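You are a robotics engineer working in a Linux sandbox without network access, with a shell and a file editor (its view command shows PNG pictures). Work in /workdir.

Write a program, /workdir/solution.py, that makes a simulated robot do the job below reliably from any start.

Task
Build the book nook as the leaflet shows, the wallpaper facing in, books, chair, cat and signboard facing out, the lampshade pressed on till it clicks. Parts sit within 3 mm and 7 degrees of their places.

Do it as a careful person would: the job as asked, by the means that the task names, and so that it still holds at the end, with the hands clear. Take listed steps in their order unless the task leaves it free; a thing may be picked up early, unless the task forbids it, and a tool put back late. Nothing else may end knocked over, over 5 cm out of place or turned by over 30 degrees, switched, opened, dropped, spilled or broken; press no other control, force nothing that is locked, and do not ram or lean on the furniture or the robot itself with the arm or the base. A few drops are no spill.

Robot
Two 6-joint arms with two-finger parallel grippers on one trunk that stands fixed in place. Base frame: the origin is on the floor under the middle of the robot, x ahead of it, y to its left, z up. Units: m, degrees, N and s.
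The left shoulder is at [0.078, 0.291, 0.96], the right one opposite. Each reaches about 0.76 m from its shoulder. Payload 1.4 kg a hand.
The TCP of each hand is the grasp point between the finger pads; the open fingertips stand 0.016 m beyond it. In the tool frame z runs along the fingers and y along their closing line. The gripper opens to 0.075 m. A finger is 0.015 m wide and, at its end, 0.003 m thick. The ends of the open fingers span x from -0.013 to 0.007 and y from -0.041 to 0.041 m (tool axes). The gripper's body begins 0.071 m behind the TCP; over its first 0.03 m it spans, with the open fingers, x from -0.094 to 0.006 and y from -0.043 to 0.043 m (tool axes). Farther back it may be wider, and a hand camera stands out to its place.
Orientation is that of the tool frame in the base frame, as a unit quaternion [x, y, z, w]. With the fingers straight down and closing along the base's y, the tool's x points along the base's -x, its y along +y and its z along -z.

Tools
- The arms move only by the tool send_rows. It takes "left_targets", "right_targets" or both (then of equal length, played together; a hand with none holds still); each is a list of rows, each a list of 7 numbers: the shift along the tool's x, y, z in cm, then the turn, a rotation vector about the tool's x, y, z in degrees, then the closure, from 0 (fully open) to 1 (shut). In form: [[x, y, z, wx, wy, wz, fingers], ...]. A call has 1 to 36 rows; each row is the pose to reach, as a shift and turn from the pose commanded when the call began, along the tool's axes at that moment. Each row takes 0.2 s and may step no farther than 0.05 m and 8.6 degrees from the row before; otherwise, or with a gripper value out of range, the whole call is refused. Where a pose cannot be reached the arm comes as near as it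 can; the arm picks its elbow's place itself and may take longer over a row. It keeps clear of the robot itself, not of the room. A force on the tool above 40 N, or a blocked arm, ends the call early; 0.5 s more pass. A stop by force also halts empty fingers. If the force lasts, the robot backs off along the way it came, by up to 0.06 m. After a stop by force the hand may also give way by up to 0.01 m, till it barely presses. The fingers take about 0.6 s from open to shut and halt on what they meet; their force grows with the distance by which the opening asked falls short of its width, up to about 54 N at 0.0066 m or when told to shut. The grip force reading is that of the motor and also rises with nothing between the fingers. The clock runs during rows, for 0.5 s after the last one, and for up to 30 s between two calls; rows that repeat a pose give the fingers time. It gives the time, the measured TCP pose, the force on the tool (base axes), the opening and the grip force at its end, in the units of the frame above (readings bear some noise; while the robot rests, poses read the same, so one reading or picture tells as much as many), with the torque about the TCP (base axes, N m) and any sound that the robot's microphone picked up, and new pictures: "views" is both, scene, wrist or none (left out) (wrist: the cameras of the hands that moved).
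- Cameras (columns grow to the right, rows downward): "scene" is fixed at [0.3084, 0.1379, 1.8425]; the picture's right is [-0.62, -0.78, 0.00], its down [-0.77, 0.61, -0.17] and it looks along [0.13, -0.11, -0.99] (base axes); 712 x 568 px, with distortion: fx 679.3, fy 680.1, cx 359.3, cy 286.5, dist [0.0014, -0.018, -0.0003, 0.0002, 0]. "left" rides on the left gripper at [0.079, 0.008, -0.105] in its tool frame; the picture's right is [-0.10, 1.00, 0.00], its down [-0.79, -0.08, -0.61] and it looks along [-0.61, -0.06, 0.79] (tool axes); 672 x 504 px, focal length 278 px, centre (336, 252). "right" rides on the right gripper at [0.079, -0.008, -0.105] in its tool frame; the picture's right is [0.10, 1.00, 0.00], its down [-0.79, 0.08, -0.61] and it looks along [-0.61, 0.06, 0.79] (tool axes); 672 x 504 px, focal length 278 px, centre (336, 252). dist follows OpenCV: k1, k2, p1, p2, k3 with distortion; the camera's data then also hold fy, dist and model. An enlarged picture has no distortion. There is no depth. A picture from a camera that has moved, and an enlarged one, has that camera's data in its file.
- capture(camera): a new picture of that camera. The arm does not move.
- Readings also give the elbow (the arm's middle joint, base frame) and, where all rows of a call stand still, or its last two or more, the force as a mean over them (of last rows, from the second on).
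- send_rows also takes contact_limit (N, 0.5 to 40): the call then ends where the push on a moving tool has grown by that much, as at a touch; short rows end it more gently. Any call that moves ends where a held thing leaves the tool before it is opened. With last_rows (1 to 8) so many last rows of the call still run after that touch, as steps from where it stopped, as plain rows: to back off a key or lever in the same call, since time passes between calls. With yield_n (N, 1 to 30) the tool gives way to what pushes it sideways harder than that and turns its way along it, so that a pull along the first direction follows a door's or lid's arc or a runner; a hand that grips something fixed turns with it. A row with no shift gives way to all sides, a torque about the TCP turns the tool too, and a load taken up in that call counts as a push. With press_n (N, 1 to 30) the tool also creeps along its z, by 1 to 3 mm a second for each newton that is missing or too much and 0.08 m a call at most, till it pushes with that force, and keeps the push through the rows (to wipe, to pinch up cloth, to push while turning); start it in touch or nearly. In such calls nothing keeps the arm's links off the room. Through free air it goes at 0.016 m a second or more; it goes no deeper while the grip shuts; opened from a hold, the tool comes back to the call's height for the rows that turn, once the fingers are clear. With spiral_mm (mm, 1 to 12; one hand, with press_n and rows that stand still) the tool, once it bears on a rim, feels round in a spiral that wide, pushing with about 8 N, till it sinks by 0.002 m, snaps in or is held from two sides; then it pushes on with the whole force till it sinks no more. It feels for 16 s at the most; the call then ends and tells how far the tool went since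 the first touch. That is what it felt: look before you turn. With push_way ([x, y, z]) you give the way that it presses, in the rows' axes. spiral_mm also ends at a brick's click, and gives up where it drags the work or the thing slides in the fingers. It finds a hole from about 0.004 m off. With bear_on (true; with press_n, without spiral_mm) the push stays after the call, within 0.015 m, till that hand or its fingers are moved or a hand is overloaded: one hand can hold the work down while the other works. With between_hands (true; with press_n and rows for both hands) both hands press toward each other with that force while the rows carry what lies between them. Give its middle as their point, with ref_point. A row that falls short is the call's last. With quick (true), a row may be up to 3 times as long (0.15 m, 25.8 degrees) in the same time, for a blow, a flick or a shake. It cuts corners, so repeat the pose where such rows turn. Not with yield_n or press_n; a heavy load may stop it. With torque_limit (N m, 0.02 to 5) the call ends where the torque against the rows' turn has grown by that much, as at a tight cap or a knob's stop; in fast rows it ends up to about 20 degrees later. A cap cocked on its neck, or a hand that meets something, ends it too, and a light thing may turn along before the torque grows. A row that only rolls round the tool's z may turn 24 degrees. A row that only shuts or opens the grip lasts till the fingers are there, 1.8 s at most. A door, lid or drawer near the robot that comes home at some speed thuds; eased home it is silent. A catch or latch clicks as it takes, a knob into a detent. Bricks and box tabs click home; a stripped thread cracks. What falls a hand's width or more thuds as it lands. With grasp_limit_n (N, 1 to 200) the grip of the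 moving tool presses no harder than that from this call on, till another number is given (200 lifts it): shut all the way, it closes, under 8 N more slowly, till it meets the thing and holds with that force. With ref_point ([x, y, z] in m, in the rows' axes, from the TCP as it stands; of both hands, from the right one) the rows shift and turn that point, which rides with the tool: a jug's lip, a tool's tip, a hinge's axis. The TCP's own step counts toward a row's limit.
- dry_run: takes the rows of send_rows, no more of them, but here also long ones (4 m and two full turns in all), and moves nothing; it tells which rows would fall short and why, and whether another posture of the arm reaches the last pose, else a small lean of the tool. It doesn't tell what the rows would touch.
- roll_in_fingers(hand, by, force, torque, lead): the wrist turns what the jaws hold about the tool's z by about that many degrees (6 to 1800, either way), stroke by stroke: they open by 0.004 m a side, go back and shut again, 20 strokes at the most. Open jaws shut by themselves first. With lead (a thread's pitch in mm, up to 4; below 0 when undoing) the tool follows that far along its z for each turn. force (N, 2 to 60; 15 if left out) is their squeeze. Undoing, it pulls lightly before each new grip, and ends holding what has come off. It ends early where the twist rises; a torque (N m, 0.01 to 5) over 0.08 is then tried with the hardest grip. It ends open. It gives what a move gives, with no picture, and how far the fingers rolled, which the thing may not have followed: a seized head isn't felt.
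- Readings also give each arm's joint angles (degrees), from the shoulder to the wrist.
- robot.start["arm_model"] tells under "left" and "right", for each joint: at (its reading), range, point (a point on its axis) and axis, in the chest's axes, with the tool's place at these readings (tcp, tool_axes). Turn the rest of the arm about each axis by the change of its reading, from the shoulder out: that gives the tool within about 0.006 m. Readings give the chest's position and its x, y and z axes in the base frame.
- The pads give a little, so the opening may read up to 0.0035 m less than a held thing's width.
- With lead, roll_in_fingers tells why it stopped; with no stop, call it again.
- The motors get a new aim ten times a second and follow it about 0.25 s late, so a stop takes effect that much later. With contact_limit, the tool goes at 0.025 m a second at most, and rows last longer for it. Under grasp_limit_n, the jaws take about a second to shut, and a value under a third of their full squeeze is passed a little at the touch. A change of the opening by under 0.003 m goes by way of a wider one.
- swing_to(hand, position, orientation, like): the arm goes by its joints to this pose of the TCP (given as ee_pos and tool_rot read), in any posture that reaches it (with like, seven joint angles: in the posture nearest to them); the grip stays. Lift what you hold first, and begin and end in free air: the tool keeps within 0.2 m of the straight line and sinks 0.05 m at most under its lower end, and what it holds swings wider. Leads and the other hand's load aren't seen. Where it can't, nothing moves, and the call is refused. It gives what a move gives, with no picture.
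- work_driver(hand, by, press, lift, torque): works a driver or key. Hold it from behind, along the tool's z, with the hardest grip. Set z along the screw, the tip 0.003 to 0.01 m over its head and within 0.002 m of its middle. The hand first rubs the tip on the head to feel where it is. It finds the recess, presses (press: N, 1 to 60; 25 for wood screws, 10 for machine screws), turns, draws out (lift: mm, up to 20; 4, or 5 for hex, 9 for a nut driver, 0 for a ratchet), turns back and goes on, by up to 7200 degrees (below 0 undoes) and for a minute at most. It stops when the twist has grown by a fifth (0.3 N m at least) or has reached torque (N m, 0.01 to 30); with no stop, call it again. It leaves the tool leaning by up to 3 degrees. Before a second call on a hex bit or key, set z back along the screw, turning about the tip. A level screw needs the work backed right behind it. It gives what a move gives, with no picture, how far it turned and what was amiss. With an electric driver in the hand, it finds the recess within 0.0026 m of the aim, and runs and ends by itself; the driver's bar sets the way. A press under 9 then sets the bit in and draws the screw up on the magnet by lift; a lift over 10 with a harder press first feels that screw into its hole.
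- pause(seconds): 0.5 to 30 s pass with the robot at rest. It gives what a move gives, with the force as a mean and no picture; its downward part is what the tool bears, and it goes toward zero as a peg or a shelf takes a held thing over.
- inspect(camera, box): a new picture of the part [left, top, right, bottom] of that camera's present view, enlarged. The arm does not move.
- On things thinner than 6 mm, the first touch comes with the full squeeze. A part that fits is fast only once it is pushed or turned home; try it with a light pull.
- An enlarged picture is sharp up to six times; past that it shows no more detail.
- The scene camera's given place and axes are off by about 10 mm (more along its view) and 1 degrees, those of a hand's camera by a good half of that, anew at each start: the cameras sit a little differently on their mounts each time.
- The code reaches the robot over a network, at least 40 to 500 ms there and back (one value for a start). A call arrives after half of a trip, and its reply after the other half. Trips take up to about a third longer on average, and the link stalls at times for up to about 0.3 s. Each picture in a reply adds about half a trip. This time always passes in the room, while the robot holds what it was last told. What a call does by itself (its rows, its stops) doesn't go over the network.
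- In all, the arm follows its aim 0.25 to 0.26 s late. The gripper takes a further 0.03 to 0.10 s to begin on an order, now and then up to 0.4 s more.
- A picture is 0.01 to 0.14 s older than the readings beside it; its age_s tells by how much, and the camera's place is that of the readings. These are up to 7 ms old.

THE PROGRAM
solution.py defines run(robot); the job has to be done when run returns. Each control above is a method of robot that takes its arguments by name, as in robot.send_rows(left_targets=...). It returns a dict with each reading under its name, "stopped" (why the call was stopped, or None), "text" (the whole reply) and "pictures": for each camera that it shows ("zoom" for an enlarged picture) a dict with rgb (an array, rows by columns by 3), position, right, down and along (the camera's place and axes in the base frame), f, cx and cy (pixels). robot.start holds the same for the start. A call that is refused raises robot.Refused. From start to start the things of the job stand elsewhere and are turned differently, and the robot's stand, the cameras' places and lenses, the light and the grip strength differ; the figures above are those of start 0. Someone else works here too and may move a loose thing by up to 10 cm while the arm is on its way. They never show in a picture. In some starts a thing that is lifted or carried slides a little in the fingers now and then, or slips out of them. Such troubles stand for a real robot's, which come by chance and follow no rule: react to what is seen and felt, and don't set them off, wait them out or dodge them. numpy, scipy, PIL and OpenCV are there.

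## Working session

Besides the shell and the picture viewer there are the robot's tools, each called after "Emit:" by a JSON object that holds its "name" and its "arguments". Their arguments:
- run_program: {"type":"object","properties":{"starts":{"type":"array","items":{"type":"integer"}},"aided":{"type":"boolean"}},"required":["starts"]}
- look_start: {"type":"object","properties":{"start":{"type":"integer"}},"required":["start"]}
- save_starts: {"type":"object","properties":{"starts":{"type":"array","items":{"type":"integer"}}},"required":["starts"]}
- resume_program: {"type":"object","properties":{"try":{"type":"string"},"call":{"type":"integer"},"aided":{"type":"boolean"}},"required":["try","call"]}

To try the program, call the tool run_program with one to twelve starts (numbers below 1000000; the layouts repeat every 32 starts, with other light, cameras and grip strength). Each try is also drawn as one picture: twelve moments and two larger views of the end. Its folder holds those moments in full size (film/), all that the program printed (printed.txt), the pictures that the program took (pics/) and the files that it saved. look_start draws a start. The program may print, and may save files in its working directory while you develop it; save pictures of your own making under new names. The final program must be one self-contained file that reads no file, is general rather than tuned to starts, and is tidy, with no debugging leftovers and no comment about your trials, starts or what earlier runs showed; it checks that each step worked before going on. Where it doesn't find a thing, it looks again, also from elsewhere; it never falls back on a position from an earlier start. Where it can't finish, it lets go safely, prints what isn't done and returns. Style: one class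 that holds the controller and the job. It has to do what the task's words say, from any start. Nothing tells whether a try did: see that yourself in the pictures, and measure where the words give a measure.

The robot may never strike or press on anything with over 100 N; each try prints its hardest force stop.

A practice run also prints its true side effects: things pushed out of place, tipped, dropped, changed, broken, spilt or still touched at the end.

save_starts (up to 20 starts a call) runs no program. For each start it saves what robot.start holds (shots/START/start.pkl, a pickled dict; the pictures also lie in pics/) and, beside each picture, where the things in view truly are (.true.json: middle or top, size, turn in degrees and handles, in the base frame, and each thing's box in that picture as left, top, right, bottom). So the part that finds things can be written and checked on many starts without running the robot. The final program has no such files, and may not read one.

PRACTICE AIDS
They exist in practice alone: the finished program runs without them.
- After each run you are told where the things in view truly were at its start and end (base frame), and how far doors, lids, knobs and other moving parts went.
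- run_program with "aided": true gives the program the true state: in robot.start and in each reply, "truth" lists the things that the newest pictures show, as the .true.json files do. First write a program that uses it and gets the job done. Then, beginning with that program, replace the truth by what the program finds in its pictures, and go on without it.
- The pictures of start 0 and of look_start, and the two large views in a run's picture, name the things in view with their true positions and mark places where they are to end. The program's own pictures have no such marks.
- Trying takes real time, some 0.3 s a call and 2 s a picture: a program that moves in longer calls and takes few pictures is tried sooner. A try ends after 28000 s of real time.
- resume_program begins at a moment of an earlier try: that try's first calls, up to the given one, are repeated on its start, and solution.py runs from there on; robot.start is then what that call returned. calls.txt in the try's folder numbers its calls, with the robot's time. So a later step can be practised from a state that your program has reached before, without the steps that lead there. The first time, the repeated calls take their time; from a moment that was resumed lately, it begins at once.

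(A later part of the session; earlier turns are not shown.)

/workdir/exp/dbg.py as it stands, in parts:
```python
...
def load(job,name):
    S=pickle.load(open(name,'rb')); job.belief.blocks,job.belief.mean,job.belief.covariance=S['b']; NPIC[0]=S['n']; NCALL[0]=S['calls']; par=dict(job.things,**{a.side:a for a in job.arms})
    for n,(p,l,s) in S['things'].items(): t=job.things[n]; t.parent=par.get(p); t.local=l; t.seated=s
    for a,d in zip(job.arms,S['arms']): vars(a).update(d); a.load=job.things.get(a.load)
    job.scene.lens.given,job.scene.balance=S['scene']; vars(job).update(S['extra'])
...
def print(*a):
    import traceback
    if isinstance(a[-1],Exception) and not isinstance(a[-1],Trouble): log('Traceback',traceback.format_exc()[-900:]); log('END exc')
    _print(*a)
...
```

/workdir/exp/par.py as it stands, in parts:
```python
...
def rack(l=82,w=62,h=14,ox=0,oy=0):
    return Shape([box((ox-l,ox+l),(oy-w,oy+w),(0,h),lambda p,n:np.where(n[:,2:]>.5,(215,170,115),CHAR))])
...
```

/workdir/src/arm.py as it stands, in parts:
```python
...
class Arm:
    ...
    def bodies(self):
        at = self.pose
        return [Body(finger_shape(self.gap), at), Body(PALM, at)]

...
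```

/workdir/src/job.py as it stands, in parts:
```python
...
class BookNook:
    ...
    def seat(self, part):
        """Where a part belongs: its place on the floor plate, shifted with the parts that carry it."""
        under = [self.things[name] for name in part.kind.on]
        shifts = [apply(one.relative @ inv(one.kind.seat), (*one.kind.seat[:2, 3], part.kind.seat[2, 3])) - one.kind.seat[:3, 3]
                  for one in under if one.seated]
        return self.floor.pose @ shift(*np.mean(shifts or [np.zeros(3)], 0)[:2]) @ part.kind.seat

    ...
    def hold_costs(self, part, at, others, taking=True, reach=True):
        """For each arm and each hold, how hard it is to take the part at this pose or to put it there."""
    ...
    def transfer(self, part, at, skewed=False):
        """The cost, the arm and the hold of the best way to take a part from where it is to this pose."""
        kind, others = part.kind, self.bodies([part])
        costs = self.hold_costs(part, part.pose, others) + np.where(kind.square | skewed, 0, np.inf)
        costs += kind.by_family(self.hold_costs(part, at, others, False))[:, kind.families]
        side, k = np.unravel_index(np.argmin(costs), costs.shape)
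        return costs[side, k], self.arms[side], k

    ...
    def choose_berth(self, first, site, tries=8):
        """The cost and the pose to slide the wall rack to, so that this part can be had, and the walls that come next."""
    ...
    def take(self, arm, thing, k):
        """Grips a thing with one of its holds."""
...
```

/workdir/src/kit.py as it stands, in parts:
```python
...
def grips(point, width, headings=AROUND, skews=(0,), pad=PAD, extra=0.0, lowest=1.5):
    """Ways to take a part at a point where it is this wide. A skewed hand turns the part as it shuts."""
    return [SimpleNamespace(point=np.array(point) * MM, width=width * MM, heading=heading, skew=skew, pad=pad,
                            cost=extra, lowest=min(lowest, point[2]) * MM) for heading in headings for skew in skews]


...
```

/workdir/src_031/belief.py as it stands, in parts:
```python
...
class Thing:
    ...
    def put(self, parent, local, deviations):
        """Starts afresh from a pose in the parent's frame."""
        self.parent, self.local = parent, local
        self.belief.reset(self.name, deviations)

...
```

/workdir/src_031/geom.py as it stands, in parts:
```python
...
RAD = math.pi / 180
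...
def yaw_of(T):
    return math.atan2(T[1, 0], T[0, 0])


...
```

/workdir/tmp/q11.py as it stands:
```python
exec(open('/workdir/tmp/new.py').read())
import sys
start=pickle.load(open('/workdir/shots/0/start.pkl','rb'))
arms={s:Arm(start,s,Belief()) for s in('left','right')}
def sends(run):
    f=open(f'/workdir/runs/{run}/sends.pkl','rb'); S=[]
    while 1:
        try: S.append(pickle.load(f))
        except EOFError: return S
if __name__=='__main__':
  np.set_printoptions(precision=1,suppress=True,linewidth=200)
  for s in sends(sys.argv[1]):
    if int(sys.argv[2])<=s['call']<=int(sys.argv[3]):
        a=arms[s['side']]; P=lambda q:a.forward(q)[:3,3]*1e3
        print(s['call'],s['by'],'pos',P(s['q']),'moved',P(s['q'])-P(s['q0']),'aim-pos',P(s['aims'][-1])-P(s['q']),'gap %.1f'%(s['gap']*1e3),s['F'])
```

```bash
cd /workdir && sed -n 756,800p runs/033_start66/log.txt | cut -c1-160; sed -n 910,925p runs/033_start66/log.txt | cut -c1-160; python3 tmp/q11.py 033_start66 628 642; sed -n 175,246p src/room.py; cat tmp/rf1.txt tmp/rf2.txt
```

```text
> slide wall rack [622.1 296.2 754.7 -72.5] [622.1 266.2 754.7 -12.5] t996 c524 cpu66
  > take left clock wall lean 43 head 0 skew 0 [581.6 283.3 754.8 -72.6] t996 c524 cpu66
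      fit p196 l window wall 0.99 n238 d [ 0.4 -1.7 -1.8 -0.1  0.1 -0.1] sd [2.3 1.9 2.2 0.4 0.3 0.3] 0.0s
      fit p196 l picture wall 0.79 n447 d [-0.47 -0.15 -0.1   0.08 -0.07 -0.07] sd [0.6 0.3 0.4 0.1 0.2 0.2] 0.0s
      fit p196 l picture wall 0.79 n448 d [-0.7 -0.2 -0.   0.1 -0.1 -0.1] sd [0.8 0.6 0.5 2.5 0.3 0.5] 0.1s
      fit p196 l clock wall 0.96 n122 d [-0.03  0.26 -0.09  0.25  0.05 -0.07] sd [0.45 0.25 0.34 0.13 0.18 0.14] 0.0s
      fit p196 l wall rack 0.88 n428 d [-0.02 -0.01  0.03  0.03 -0.02 -0.  ] sd [0.35 0.19 0.23 0.09 0.11 0.11] 0.0s
      fit p196 l clock wall 0.97 n120 d [-0.06  0.12  0.02  0.1   0.01 -0.02] sd [0.29 0.18 0.21 0.1  0.11 0.09] 0.0s
      fit p197 l window wall 0.98 n152 d [-0.5  0.7 -0.1  0.1  0.2  0. ] sd [1.2 1.1 1.3 0.2 0.2 0.2] 0.0s
      fit p197 l picture wall 0.79 n449 d [-0.19 -0.23  0.11 -0.09  0.02  0.03] sd [0.4  0.23 0.29 0.1  0.14 0.11] 0.0s
      fit p197 l picture wall 0.79 n446 d [-0.27 -0.28  0.09 -0.12  0.05  0.05] sd [0.6 0.6 0.4 2.5 0.2 0.5] 0.1s
      fit p197 l clock wall 0.90 n112 d [-0.06  0.16 -0.03  0.08  0.06  0.01] sd [0.33 0.2  0.24 0.09 0.11 0.09] 0.0s
      fit p197 l wall rack 0.86 n393 d [-0.03 -0.02  0.02 -0.01  0.01 -0.  ] sd [0.27 0.16 0.18 0.08 0.1  0.09] 0.0s
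      fit p197 l clock wall 0.90 n112 d [-0.05  0.07 -0.    0.04  0.04  0.02] sd [0.26 0.15 0.17 0.08 0.09 0.08] 0.0s
      fit p198 l window wall 0.99 n279 d [ 1.7 -1.3  0.2  0.2 -0.3 -0.8] sd [3.3 2.9 2.  1.8 1.8 2.3] 0.1s
      fit p198 l picture wall 0.84 n450 d [-0.09 -0.1   0.11 -0.17  0.11  0.02] sd [0.33 0.22 0.29 0.14 0.16 0.15] 0.0s
      fit p198 l wall rack 0.90 n413 d [ 0.01  0.01 -0.05 -0.03  0.05 -0.01] sd [0.26 0.17 0.21 0.1  0.12 0.11] 0.0s
      fit p198 l clock wall 0.89 n104 d [ 0.  -0.7 -0.  -0.4  0.2 -0.2] sd [1.1 1.9 0.5 0.9 0.5 0.9] 0.0s
      fit p199 l window wall 0.99 n288 d [-0.2 -0.   0.9  0.8 -0.   0.1] sd [2.5 2.  1.5 1.5 1.5 2. ] 0.1s
      fit p199 l picture wall 0.83 n446 d [-0.19 -0.08  0.1  -0.09  0.1   0.  ] sd [0.32 0.21 0.27 0.13 0.14 0.14] 0.0s
      fit p199 l wall rack 0.91 n419 d [ 0.03  0.01 -0.04 -0.02  0.03 -0.01] sd [0.25 0.16 0.2  0.1  0.11 0.1 ] 0.0s
      fit p199 l clock wall 0.91 n107 d [ 0.25 -0.01 -0.03 -0.01 -0.07  0.06] sd [0.7 0.2 0.4 0.1 0.2 0.2] 0.0s
      fit p200 l window wall 0.98 n289 d [-0.1 -0.1  1.4  1.1 -0.1  0.2] sd [2.5 2.  1.5 1.5 1.5 2. ] 0.1s
      fit p200 l picture wall 0.85 n447 d [-0.19 -0.06  0.13 -0.03  0.    0.04] sd [0.31 0.2  0.26 0.13 0.13 0.13] 0.0s
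      fit p200 l wall rack 0.91 n431 d [ 0.05  0.05 -0.05 -0.    0.03 -0.01] sd [0.25 0.16 0.2  0.09 0.11 0.1 ] 0.0s
      fit p200 l clock wall 0.92 n106 d [ 0.1  -0.   -0.13  0.03  0.05  0.01] sd [0.6 0.2 0.3 0.1 0.1 0.1] 0.0s
      fit p201 l window wall 1.00 n321 d [-0.2 -0.   0.9  1.  -0.5  0.1] sd [2.5 2.  1.5 1.5 1.5 2. ] 0.1s
      fit p201 l picture wall 0.84 n445 d [-0.1  -0.08  0.06 -0.1   0.03  0.04] sd [0.3  0.2  0.26 0.12 0.12 0.13] 0.0s
      fit p201 l wall rack 0.91 n439 d [ 0.05  0.05 -0.06 -0.    0.03 -0.01] sd [0.25 0.15 0.2  0.09 0.1  0.09] 0.0s
      fit p201 l clock wall 0.93 n106 d [ 0.07 -0.01 -0.09  0.03  0.03  0.05] sd [0.6 0.2 0.3 0.1 0.1 0.1] 0.0s
      fit p202 l window wall 0.99 n345 d [-0.  -0.1  1.   1.  -0.4  0.1] sd [2.5 2.  1.5 1.5 1.5 2. ] 0.1s
      fit p202 l picture wall 0.83 n405 d [-0.11 -0.07  0.08 -0.09  0.03  0.06] sd [0.3  0.19 0.26 0.12 0.12 0.13] 0.0s
      fit p202 l wall rack 0.91 n459 d [ 0.02  0.04 -0.05  0.    0.04 -0.01] sd [0.25 0.15 0.2  0.09 0.1  0.09] 0.0s
      fit p202 l clock wall 0.94 n106 d [ 0.18 -0.08 -0.08  0.01 -0.03  0.06] sd [0.5 0.2 0.3 0.1 0.1 0.1] 0.0s
      fit p203 l window wall 0.99 n374 d [ 0.1 -0.   0.7  0.8 -0.4  0.1] sd [2.5 2.  1.5 1.5 1.5 2. ] 0.1s
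      fit p203 l picture wall 0.83 n369 d [-0.13 -0.13  0.1  -0.08 -0.01  0.02] sd [0.3  0.19 0.25 0.12 0.12 0.12] 0.0s
      fit p203 l wall rack 0.92 n469 d [ 0.06  0.06 -0.06  0.01  0.04 -0.01] sd [0.25 0.15 0.2  0.09 0.1  0.09] 0.0s
      fit p203 l clock wall 0.94 n106 d [ 0.04 -0.07 -0.08  0.   -0.02  0.05] sd [0.5 0.1 0.2 0.1 0.1 0.1] 0.0s
  > let_go t1030 c547 cpu69
      fit p204 l window wall 0.98 n356 d [-0.36 -0.33 -0.05  0.17  0.03  0.11] sd [3.2 3.  2.1 0.2 0.3 2. ] 0.1s
      fit p204 l picture wall 0.96 n155 d [-0.    0.09 -0.11  0.02  0.05 -0.1 ] sd [0.46 0.22 0.34 0.12 0.12 0.13] 0.0s
      fit p204 l clock wall 0.39 n148 d [ 0.   0.  -0.3 -1.8 -0.2 -0.1] sd [0.5 0.4 0.3 1.  1.  0.3] 0.1s
      fit p204 l clock wall 0.94 n104 d [ 0.2  0.9 -0.1 -3.7  0.1  0. ] sd [0.7 0.7 0.4 2.7 1.  0.6] 0.0s
      fit p204 l wall rack 0.98 n449 d [ 0.02  0.06 -0.05  0.03  0.02 -0.01] sd [0.34 0.17 0.23 0.09 0.09 0.09] 0.0s
> take left window wall lean 37.5 head 0 skew 0 [629.9 299.2 755.  -13.6] t1034 c550 cpu69
> slide wall rack [619.1 257.9 754.9 -13.7] [622.6 261.7 754.7 -48.4] t1181 c628 cpu78
  > take left clock wall lean 30 head 0 skew 0 [609.6 217.4 754.9 -13.6] t1181 c628 cpu78
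      fit p228 l clock wall 0.96 n114 d [-1.2  0.7 -2.   0.1  0.3 -0.1] sd [1.8 2.4 2.  0.2 0.3 0.3] 0.0s
      fit p228 l wall rack 0.98 n239 d [ 0.    0.07 -0.21  0.05  0.08 -0.01] sd [0.7 0.2 0.4 0.1 0.1 0.1] 0.0s
      fit p228 l clock wall 0.97 n112 d [-0.11 -0.01  0.16 -0.01 -0.02 -0.01] sd [0.37 0.16 0.28 0.08 0.08 0.09] 0.0s
      fit p229 l clock wall 0.98 n116 d [ 0.3  -0.07 -0.29  0.03 -0.02  0.04] sd [0.9 1.3 1.  0.2 0.2 0.2] 0.0s
      fit p229 l wall rack 0.98 n230 d [ 0.16 -0.04 -0.21  0.01  0.04 -0.01] sd [0.36 0.21 0.27 0.1  0.08 0.1 ] 0.0s
      fit p229 l clock wall 0.96 n118 d [ 0.03  0.01 -0.01  0.    0.01  0.02] sd [0.27 0.15 0.21 0.08 0.07 0.08] 0.0s
      fit p230 l wall rack 1.00 n138 d [ 0.1  0.  -0.1  0.4  0.1  0.6] sd [2.9 2.9 1.5 1.8 1.8 2.3] 0.0s
      fit p230 l clock wall 0.89 n122 d [-0.4 -0.1  0.1 -0.1  0.1  0.6] sd [1.  2.  0.5 0.9 0.5 0.9] 0.1s
      fit p231 l wall rack 1.00 n140 d [ 0.02  0.02 -0.32 -0.12 -0.23  0.04] sd [2.1 2.  1.2 1.5 1.5 2. ] 0.0s
      fit p231 l clock wall 0.83 n123 d [-0.05  0.01  0.05  0.    0.   -0.01] sd [0.36 0.22 0.34 0.1  0.15 0.16] 0.0s
  > let_go t1199 c639 cpu79
      fit p232 l clock wall 0.94 n133 d [-2.6 -0.4 -0.8 -0.   0.4 -0. ] sd [3.1 2.9 1.9 1.  1.  2. ] 0.1s
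      fit p232 l wall rack 0.97 n273 d [ 1.3 -0.2 -0.9 -0.  -0.1  0. ] sd [1.1 0.5 0.6 0.2 0.2 0.3] 0.0s
!! TROUBLE the clock wall is out of reach t1203 c642 p232
629 follow pos [583.3 240.  913. ] moved [161.7 139.3  -0.6] aim-pos [-0.4  1.8 -8.6] gap 23.1 [-5.4, -0.3, -0.5]
631 go pos [584.5 239.6 868. ] moved [  1.2  -0.4 -45. ] aim-pos [-2.9  2.  -7.4] gap 23.1 [0.5, -0.7, 2.3]
633 take pos [584.  239.7 867.2] moved [-0.5  0.1 -0.8] aim-pos [-2.4  1.9 -6.6] gap 4.1 [-1.7, 0.1, 1.7]
634 press pos [580.1 255.2 866.8] moved [-3.9 15.5 -0.4] aim-pos [-4.6  1.  -7. ] gap 4.1 [-7.0, -1.2, 0.4]
635 relax pos [580.3 255.3 867.3] moved [0.2 0.1 0.5] aim-pos [-1.6  0.6 -2.4] gap 4.1 [-3.2, 0.2, -0.2]
637 press pos [579.  273.5 867.2] moved [-1.3 18.2 -0.1] aim-pos [-4.   0.2 -6.3] gap 4.1 [-8.4, -0.6, 0.2]
638 relax pos [579.1 272.9 867.6] moved [ 0.1 -0.6  0.4] aim-pos [-1.   1.4 -2.1] gap 4.1 [-2.0, -0.7, -0.1]
640 let_go pos [579.1 273.6 867.5] moved [-0.   0.7 -0.1] aim-pos [-1.   0.7 -2. ] gap 13.9 [2.8, 0.2, 0.8]
641 go pos [580.7 273.6 918.4] moved [ 1.6  0.  50.9] aim-pos [-0.6  0.2 -1.2] gap 13.9 [-7.7, -0.8, -2.1]
        return np.stack([np.interp(places, along, column) for column in states.T], -1)

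    places, rows = np.r_[along, np.arange(0, along[-1], 8 * MM)], [0.0]
    limits = 5 * MM + room.clearance(poses_of(at(places)), cloud)
    limits[:len(along)] *= np.maximum(straight, 5 * MM / limits[:len(along)])
    while rows[-1] < along[-1]:
        rows.append(rows[-1] + np.sqrt(limits ** 2 + 8 * MM * np.abs(places - rows[-1])).min())
    return at(np.array(rows[1:] or [1.0]) * along[-1] / max(rows[-1], 1e-9))


def ramp(value, least, plenty):
    """A cost that is 0 where there is plenty, 2 at the least that will do and endless below."""
    return np.where(value < least, np.inf, 2 * (np.maximum(plenty - value, 0) / (plenty - least)) ** 2)


def reach_costs(arm, places, holds, path=LIFT):
    """How hard it is for an arm to take a thing at these places, and with these holds, through the poses of a path."""
    costs = []
    for step in path:
        q, joints, stretch = arm.solve(places @ step @ holds)
        costs.append(ramp(joints, 4 * RAD, 14 * RAD) + ramp(stretch, 3 * MM, 30 * MM)
                     + 0.3 * np.abs(q[..., 4]) + 0.15 * np.abs(q[..., 5]))
    return np.max(costs, 0)


def room_costs(arm, tools, gaps, others, *gripped):
    """How hard it is to have the hand at these poses, and by how much the fingers keep clear of the other bodies."""
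    room, whole = Room(others), Room(others + list(gripped), TABLE_Z)
    fingers, palm = np.zeros(len(tools)), np.zeros(len(tools))
    for gap in np.unique(gaps):
        fingers[gaps == gap] = room.clearance(shift(z=4 * MM) @ tools[gaps == gap], finger_cloud(gap))
        palm[gaps == gap] = whole.clearance(tools[gaps == gap], palm_cloud(gap))
    seen = room.in_sight((tools @ arm.mount)[:, :3, 3], tools[:, :3, 3])
    return 2 * ramp(fingers, 1.4 * MM, 9 * MM) + 1.5 * ramp(palm, 2.9 * MM, 14 * MM) + 2.0 * ~seen, fingers


def drag_costs(ways):
    """How hard it is to draw a rack these ways by a wall in it, which gives way to a pull along its length."""
    x, y, *_, angle = ways.T
    along = np.maximum(np.abs(x), np.abs(x * np.cos(angle) + y * np.sin(angle)))
    return ramp(-along / np.linalg.norm([x, y, 0.09 * angle + 1e-9], axis=0), -0.65, -0.3)


def cheapest(costs, *additions):
    """The number of the least cost, once these functions are added, which are called only while more than 1 may be gained."""
    costs, stages = np.array(costs, float), np.zeros(len(costs), int)
    while stages[k := np.argmin(costs)] < len(additions) and costs[k] < np.inf:
        costs[k] += additions[stages[k]](k) - 1
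        stages[k] += 1
    return k


def corners_at(poses, shape):
    return np.einsum("nij,kj->nki", poses[:, :3, :3], shape.corners) + poses[:, None, :3, 3]


def around(at, xs, ys, angles):
    """Poses that are shifted and turned from this one, by millimetres and degrees."""
    return np.array([shift(x * MM, y * MM) @ at @ turn(2, angle * RAD) for x in xs for y in ys for angle in angles])


def footprint(*bodies):
    return cv2.convexHull(np.float32(np.concatenate([apply(body.pose, body.shape.corners)[:, :2] for body in bodies])))[:, 0]


def distance_between(one, two):
    """The widest gap along any side of two convex outlines; it is below 0 where they overlap."""
    gaps = []
    for a, b in ((one, two), (two, one)):
        normals = unit((np.roll(a, -1, 0) - a)[:, ::-1] * (1, -1))
        gaps.append(((b @ normals.T).min(0) - (a @ normals.T).max(0)).max())
    return max(gaps)
teapot 38 [140, 68, 24, 2]
before (array([-1.85,  0.88, -0.14,  0.23,  0.14]), array([0.71, 0.06, 0.36, 0.29, 0.23]))
1.6 0.547 [6.8, 8.45, 8.3, 7.45, 4.85, 0.3, 17.0, 4.4, 11.2, 5.0, 11.0, 11.65, 1.0, 6.4, 10.25, 7.5, 12.3, 12.2, 1.2]
1.3 0.532 [6.8, 8.45, 8.3, 7.45, 4.85, 0.1, 17.0, 4.4, 11.2, 5.0, 11.2, 11.85, 0.8, 6.6, 10.45, 7.9, 12.1, 12.2, 1.2]
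1.1 0.522 [6.7, 8.35, 8.2, 7.55, 4.85, 0.1, 17.1, 4.6, 11.3, 5.0, 11.2, 11.75, 0.8, 6.6, 10.45, 7.9, 12.1, 12.2, 1.2]
after (array([-0.85,  0.87, -0.2 ,  0.22,  0.1 ]), array([0.89, 0.08, 0.31, 0.26, 0.2 ]))
pot plant 48 [128, 29, 57, 49]
before (array([ 0.75,  0.69, -0.15,  0.55,  0.06]), array([0.64, 0.08, 0.53, 0.48, 0.33]))
1.6 0.497 [6.75, 8.4, 11.2, 7.5, 11.5, 6.4, 8.3, 15.6, 8.3, 19.1, 7.2, 21.6, 3.5, 24.3]
1.3 0.483 [6.75, 8.4, 11.2, 7.5, 11.7, 6.2, 8.3, 15.6, 8.3, 19.1, 7.2, 21.6, 3.5, 24.3]
```

```bash
cd /workdir && cat > tmp/st.py <<'E'
exec(open('/workdir/tmp/new.py').read())
class FR(Fake):
    Refused=KeyError
def state(run,st,name):
    job=BookNook(FR(st%32+32)); S=pickle.load(open(f'/workdir/runs/{run}_start{st}/{name}','rb'))
    job.belief.blocks,job.belief.mean,job.belief.covariance=S['b']; par=dict(job.things,**{a.side:a for a in job.arms})
    for n,(p,l,s) in S['things'].items(): t=job.things[n]; t.parent=par.get(p); t.local=l; t.seated=s
    for a,d in zip(job.arms,S['arms']): vars(a).update(d); a.load=job.things.get(a.load)
    job.scene.lens.given,job.scene.balance=S['scene']; vars(job).update(S['extra']); return job
def xyz(T): return np.r_[T[:3,3]*1e3,yaw_of(T)/RAD]
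E
cat > tmp/q32.py <<'E'
exec(open('/workdir/tmp/st.py').read())
for s in ('s0628.pkl','s0642.pkl'):
    j=state('033',66,s); w=j.things['clock wall']
    print(s,'rack',xyz(j.rack.pose),'home',xyz(j.home),'wall',xyz(w.pose),w.leaning,'floor',xyz(j.floor.pose),'slides',j.slides)
    oth=j.bodies([w]); take=j.hold_costs(w,w.pose,oth); put=j.hold_costs(w,j.seat(w),oth,False); k=w.kind
    np.set_printoptions(precision=1)
    for a in (0,1):
      for g in range(0,len(k.holds),13):
        gr=k.grips[g]
        if gr.skew==0 and (np.isfinite(take[a,g:g+13]).any() or np.isfinite(put[a,g:g+13]).any()): print(a,gr.point[0],gr.heading,'take',take[a,g:g+13],'\n          put ',put[a,g:g+13])
    print(j.transfer(w,j.seat(w))[0]); c,b=j.choose_berth(w,j.floor.pose); print(c,xyz(b))
E
python3 tmp/q32.py
```

```text
s0628.pkl rack [619.13 257.88 754.91 -13.68] home [622.62 297.74 754.72 -72.41] wall [609.56 217.42 754.92 -13.63] 0.008513460624653838 floor [434.8   25.59 755.04 -79.49] slides 1
0 0.0 0 take [inf inf inf inf inf inf inf 0.3 0.6 0.9 1.1 2.1 2.3] 
          put  [inf inf inf inf inf inf inf inf inf inf inf inf inf]
0 0.0 180 take [inf inf inf inf inf inf inf inf inf inf inf inf inf] 
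          put  [inf inf inf inf inf inf inf inf 1.8 1.3 1.5 2.4 2.6]
0 -0.025 0 take [inf inf inf inf inf inf 0.5 0.6 0.8 1.2 1.3 1.6 1.8] 
          put  [inf inf inf inf inf inf inf inf inf inf inf inf inf]
0 -0.025 180 take [inf inf inf inf inf inf inf inf inf inf inf inf inf] 
          put  [inf inf inf inf inf inf inf inf inf 1.9 1.7 2.7 2.9]
0 0.025 0 take [inf inf inf inf inf inf inf 1.5 0.8 1.2 1.4 2.3 2.5] 
          put  [inf inf inf inf inf inf inf inf inf inf inf inf inf]
0 0.025 180 take [inf inf inf inf inf inf inf inf inf inf inf inf inf] 
          put  [inf inf inf inf inf inf inf inf 1.4 1.4 1.6 1.9 2.1]
1 0.0 180 take [inf inf inf inf inf inf inf inf inf inf inf inf inf] 
          put  [inf inf inf inf 0.1 0.1 0.2 0.4 0.7 1.  1.2 2.2 2.4]
1 -0.025 180 take [inf inf inf inf inf inf inf inf inf inf inf inf inf] 
          put  [inf inf inf inf 2.9 0.3 0.4 0.6 0.9 1.3 1.5 2.4 2.6]
1 0.025 180 take [inf inf inf inf inf inf inf inf inf inf inf inf inf] 
          put  [inf inf inf 1.4 0.3 0.3 0.4 0.6 0.9 1.2 1.4 1.7 1.9]
inf
78.72160729272412 [622.6 261.7 754.7 -48.4]
s0642.pkl rack [622.6 265.4 754.9 -47.5] home [622.6 297.7 754.7 -72.4] wall [592.1 237.2 755.  -47.4] 0.008451196292102399 floor [434.8  25.6 755.  -79.5] slides 2
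0 0.0 0 take [inf inf inf inf inf inf inf 1.1 0.8 1.1 1.4 2.3 2.5] 
          put  [inf inf inf inf inf inf inf inf inf inf inf inf inf]
0 0.0 180 take [inf inf inf inf inf inf inf inf inf inf inf inf inf] 
          put  [inf inf inf inf inf inf inf inf 1.8 1.3 1.5 2.4 2.6]
0 -0.025 0 take [inf inf inf inf inf inf 2.  0.8 1.  1.4 1.5 1.8 2. ] 
          put  [inf inf inf inf inf inf inf inf inf inf inf inf inf]
0 -0.025 180 take [inf inf inf inf inf inf inf inf inf inf inf inf inf] 
          put  [inf inf inf inf inf inf inf inf inf 1.9 1.7 2.7 2.9]
0 0.025 0 take [inf inf inf inf inf inf inf inf 1.1 1.4 1.6 2.6 2.8] 
          put  [inf inf inf inf inf inf inf inf inf inf inf inf inf]
0 0.025 180 take [inf inf inf inf inf inf inf inf inf inf inf inf inf] 
          put  [inf inf inf inf inf inf inf inf 1.4 1.4 1.6 1.9 2.1]
1 0.0 180 take [inf inf inf inf inf inf inf inf inf inf inf inf inf] 
          put  [inf inf inf inf 0.1 0.1 0.2 0.4 0.7 1.  1.2 2.2 2.4]
1 -0.025 180 take [inf inf inf inf inf inf inf inf inf inf inf inf inf] 
          put  [inf inf inf inf 2.9 0.3 0.4 0.6 0.9 1.3 1.5 2.4 2.6]
1 0.025 180 take [inf inf inf inf inf inf inf inf inf inf inf inf inf] 
          put  [inf inf inf 1.4 0.3 0.3 0.4 0.6 0.9 1.2 1.4 1.7 1.9]
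inf
70.0 [622.6 265.4 754.9 -47.5]
```

```bash
cd /workdir && cat tmp/stress.py tmp/dry.py tmp/pkg.sh; cat tmp/rf1.txt tmp/rf2.txt
```

```text
src=open('/workdir/tmp/dry.py').read(); exec(src[:src.index("if __name__")])
BASES=[int(x) for x in os.environ.get('BASES','32 33 34 35 36 37 38 39 40 41 42 43').split()]
KINDS={k.name:k for k in kit()}
def synth(seed):
    r=np.random.default_rng(seed); n=BASES[seed%len(BASES)]; L=layout(n); P={k:v.copy() for k,v in L['poses'].items() if k not in RACKED}
    def free(name,T):
        o=footprint(Body(KINDS[name].shape,T))
        return inside(L['mat'],o).min()>.004 and all(distance_between(o,footprint(Body(KINDS[m].shape,P[m])))>.014 for m in P if m!=name)
    def jig(name,d,a,flip):
        for _ in range(60):
            T=shift(*r.uniform(-d,d,2))@P[name]@turn(2,(flip+r.uniform(-a,a))*RAD)
            if free(name,T): P[name]=T; return
    jig('floor',.015,20,r.choice([0,0,0,90,180,270])); jig('wall rack',.02,14,0); jig('small rack',.01,6,0)
    for m in P:
        if m.endswith('beam'): jig(m,.01,8,0)
        elif m not in('floor','wall rack','small rack','leaflet'): jig(m,.03,180,0)
    fx=P['floor'][0,3]; S=shift(r.uniform(max(-.02,.465-fx),min(.02,.59-fx)),r.uniform(-.035,.035))
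    for m in P:
        if m not in('floor','wall rack','small rack','leaflet') and min(math.dist((S@P[m])[:2,3],(.06,y)) for y in(.3,-.3))>.67: P[m]=shift(-.025)@P[m] if free(m,shift(-.025)@P[m]) else P[m]
    return n,dict(mat=L['mat']+S[:2,3],poses=dict({k:S@v for k,v in P.items()},**{k:None for k in RACKED}))
if __name__=='__main__':
    for s in map(int,sys.argv[1:]):
        n,L=synth(s); job,r=dry(n,L); hard=[l for l in job.line if any(float(x)>4.5 for x in __import__('re').findall(r'[c+](\d+\.\d|inf)',l))]
        y=lambda m:round(yaw_of(L['poses'][m])/RAD)
        print(f'S{s}',r,y('floor'),y('wall rack'),y('small rack'),'stows',sum('STOW' in l for l in job.line),'slides',sum('SLIDE' in l for l in job.line),' | '.join(l.split(' S')[0] for l in hard),flush=True)
# kinematic dry run of the plan with perfect sight
exec(open('/workdir/tmp/new.py').read())
class Kin:
    class Refused(Exception): pass
    def __init__(s,n): s.start=pickle.load(open(f'/workdir/shots/{n if os.path.exists(f"/workdir/shots/{n}") else 0}/start.pkl','rb')); s.t=0
Arm.bend=lambda *a:np.zeros(6); Arm.learn_lag=lambda *a:None
class Dry(BookNook):
    def send(s,arm,aims,closure=None):
        arm.closure=arm.closure if closure is None else closure
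        arm.aim=aims[-1]; arm.angles=arm.solve(arm.aim)[0]; s.clicked|=arm.load is not None and arm.load.name=='lampshade' and abs(arm.load.pose[2,3]-.817)<.002; s.robot.t+=.2*len(aims)+.7
        arm.gap=max(OPEN*(1-arm.closure),getattr(arm,'width',0) if arm.closure==1 else 0)
    def picture(s,*a,**k): s.pics+=1
    def outline(s,*a): pass
    def see(s,*a,**k): return True
    def take(s,arm,thing,k):
        g=thing.kind.grips[k]; arm.width=g.width; c=s.hold_costs(thing,thing.pose,s.bodies([thing]))[s.arms.index(arm),k]
        s.line.append(f'{thing.name[:8]} {arm.side[0]} l{LEANS[k%len(LEANS)]:.0f} c{c:.1f}'+(f' sk{g.skew}' if g.skew else '')); super().take(arm,thing,k)
    def square_up(s,arm,thing,grip):
        g=SimpleNamespace(**dict(vars(grip),skew=0)); super().square_up(arm,thing,g)
    def drag(s,arm,board,goal): s.push(arm,board,[(goal,1)],step=.006)
    def mount(s,arm,part):
        at=s.seat(part)@part.kind.turns; at=at[s.easiest(arm,at)]; tool=at@inv(part.relative)
        s.line[-1]+=f'+{reach_costs(arm,at[None],inv(part.relative),part.kind.way_in)[0]:.1f}+{room_costs(arm,tool[None],np.array([arm.gap+.008]),s.bodies([part]))[0][0]:.1f}'; super().mount(arm,part)
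    def set_down(s,arm,spots,c): s.line[-1]+=f' STOW{spots[0,:2,3]}'; super().set_down(arm,spots,c)
    def slide(s,b,h,goal): a=b.pose; super().slide(b,h,goal); s.line[-1]+=f' SLIDE{a[:2,3]}{yaw_of(a)/RAD:.0f}>{goal[:2,3]}{yaw_of(goal)/RAD:.0f} '
if os.environ.get('FAST'): Dry.way=lambda s,arm,goal,gap: goal[None]
def layout(n):
    L=layout0(n); P=L['poses']
    if abs(yaw_of(P['small rack'])/RAD+90)>90: P['small rack']=P['small rack']@turn(2,math.pi)
    if P['leaflet'][1,3]<-.3: P['leaflet']=upright(.76,-.03,TABLE_Z,-90*RAD)
    return L
def layout0(n):
    fs=sorted(glob.glob(f'/workdir/runs/*_start{n}/end.pkl'))
    for f in fs[::-1]:
        L=pickle.load(open(f,'rb'))['layout']
        if len(L['poses'])==23 and 'get_to_know ok' in open(f[:-7]+'log.txt').read(): return L
    L=pickle.load(open(f'/workdir/tmp/lay{n}.pkl','rb')); return L
def setup(n,L):
    job=Dry(Kin(n)); job.pics=0; job.line=[]; job.mat=L['mat']
    for name,T in L['poses'].items():
        if name in RACKED: r,x,y=RACKED[name]; job.things[name].put(job.things[r],shift(x*MM,y*MM),spread(1,1,1,1))
        else: job.things[name].put(None,upright(*T[:2,3],TABLE_Z-job.things[name].shape.low[2],yaw_of(T)),spread(1,1,1,1))
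    for arm in job.arms: arm.friction*=0; arm.lag*=0; job.send(arm,[poses_of(arm.rest)])
    return job
def dry(n,L):
    job=setup(n,L); t0=time.time()
    try:
        for _ in range(60):
            if all(p.seated for p in job.parts): break
            job.step()
        r='ok'
    except Trouble as e: r='FAIL '+str(e)
    return job,f'{n} {r} sim {job.robot.t:.0f}s pics {job.pics} cpu {time.time()-t0:.0f}s'
if __name__=='__main__':
    for n in map(int,sys.argv[1:]):
        job,r=dry(n,layout(n)); print(r,'\n   ',' | '.join(l for l in job.line if os.environ.get('ALL') or any(w in l for w in('SLIDE','STOW','window','picture','clock','bea','front'))),flush=True)
#!/bin/bash
# run a python script over numbers on two cores
s=$1; shift; echo "$@" | tr ' ' '\n' | OMP_NUM_THREADS=1 OPENBLAS_NUM_THREADS=1 xargs -P2 -n1 python3 $s
teapot 38 [140, 68, 24, 2]
before (array([-1.85,  0.88, -0.14,  0.23,  0.14]), array([0.71, 0.06, 0.36, 0.29, 0.23]))
1.6 0.547 [6.8, 8.45, 8.3, 7.45, 4.85, 0.3, 17.0, 4.4, 11.2, 5.0, 11.0, 11.65, 1.0, 6.4, 10.25, 7.5, 12.3, 12.2, 1.2]
1.3 0.532 [6.8, 8.45, 8.3, 7.45, 4.85, 0.1, 17.0, 4.4, 11.2, 5.0, 11.2, 11.85, 0.8, 6.6, 10.45, 7.9, 12.1, 12.2, 1.2]
1.1 0.522 [6.7, 8.35, 8.2, 7.55, 4.85, 0.1, 17.1, 4.6, 11.3, 5.0, 11.2, 11.75, 0.8, 6.6, 10.45, 7.9, 12.1, 12.2, 1.2]
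after (array([-0.85,  0.87, -0.2 ,  0.22,  0.1 ]), array([0.89, 0.08, 0.31, 0.26, 0.2 ]))
table leg 33 [20, 3, 22, 6]
before (array([-0.55,  0.84,  0.08,  0.06, -0.06]), array([1.05, 0.09, 0.18, 0.23, 0.12]))
1.6 0.469 [9.9, 9.9, 5.6, 4.05, 9.1, 11.3, 6.5, 13.7, 6.5]
1.3 0.454 [9.9, 9.9, 5.6, 4.05, 9.1, 11.3, 6.5, 13.7, 6.5]
1.1 0.446 [9.8, 9.9, 5.5, 4.15, 9.0, 11.4, 6.5, 13.7, 6.5]
after (array([-0.41,  0.8 ,  0.06,  0.08, -0.03]), array([0.99, 0.1 , 0.18, 0.23, 0.1 ]))
lampshade 47 [30, 54, 40, 11]
before (array([-1.56,  0.95,  0.17,  0.2 ,  0.17]), array([0.82, 0.06, 0.22, 0.2 , 0.25]))
1.6 0.695 [13.7, 13.3, 4.6, 9.2, 19.1, 0.4]
pot plant 48 [128, 29, 57, 49]
before (array([ 0.75,  0.69, -0.15,  0.55,  0.06]), array([0.64, 0.08, 0.53, 0.48, 0.33]))
1.6 0.497 [6.75, 8.4, 11.2, 7.5, 11.5, 6.4, 8.3, 15.6, 8.3, 19.1, 7.2, 21.6, 3.5, 24.3]
1.3 0.483 [6.75, 8.4, 11.2, 7.5, 11.7, 6.2, 8.3, 15.6, 8.3, 19.1, 7.2, 21.6, 3.5, 24.3]
1.1 0.465 [6.75, 8.4, 11.2, 7.5, 11.6, 6.1, 8.3, 15.6, 8.3, 19.1, 7.2, 21.5, 3.5, 24.4]
after (array([ 0.15,  0.7 , -0.13,  0.57,  0.11]), array([0.71, 0.09, 0.54, 0.48, 0.32]))
armchair 48 [329, 106, 146, 33]
```

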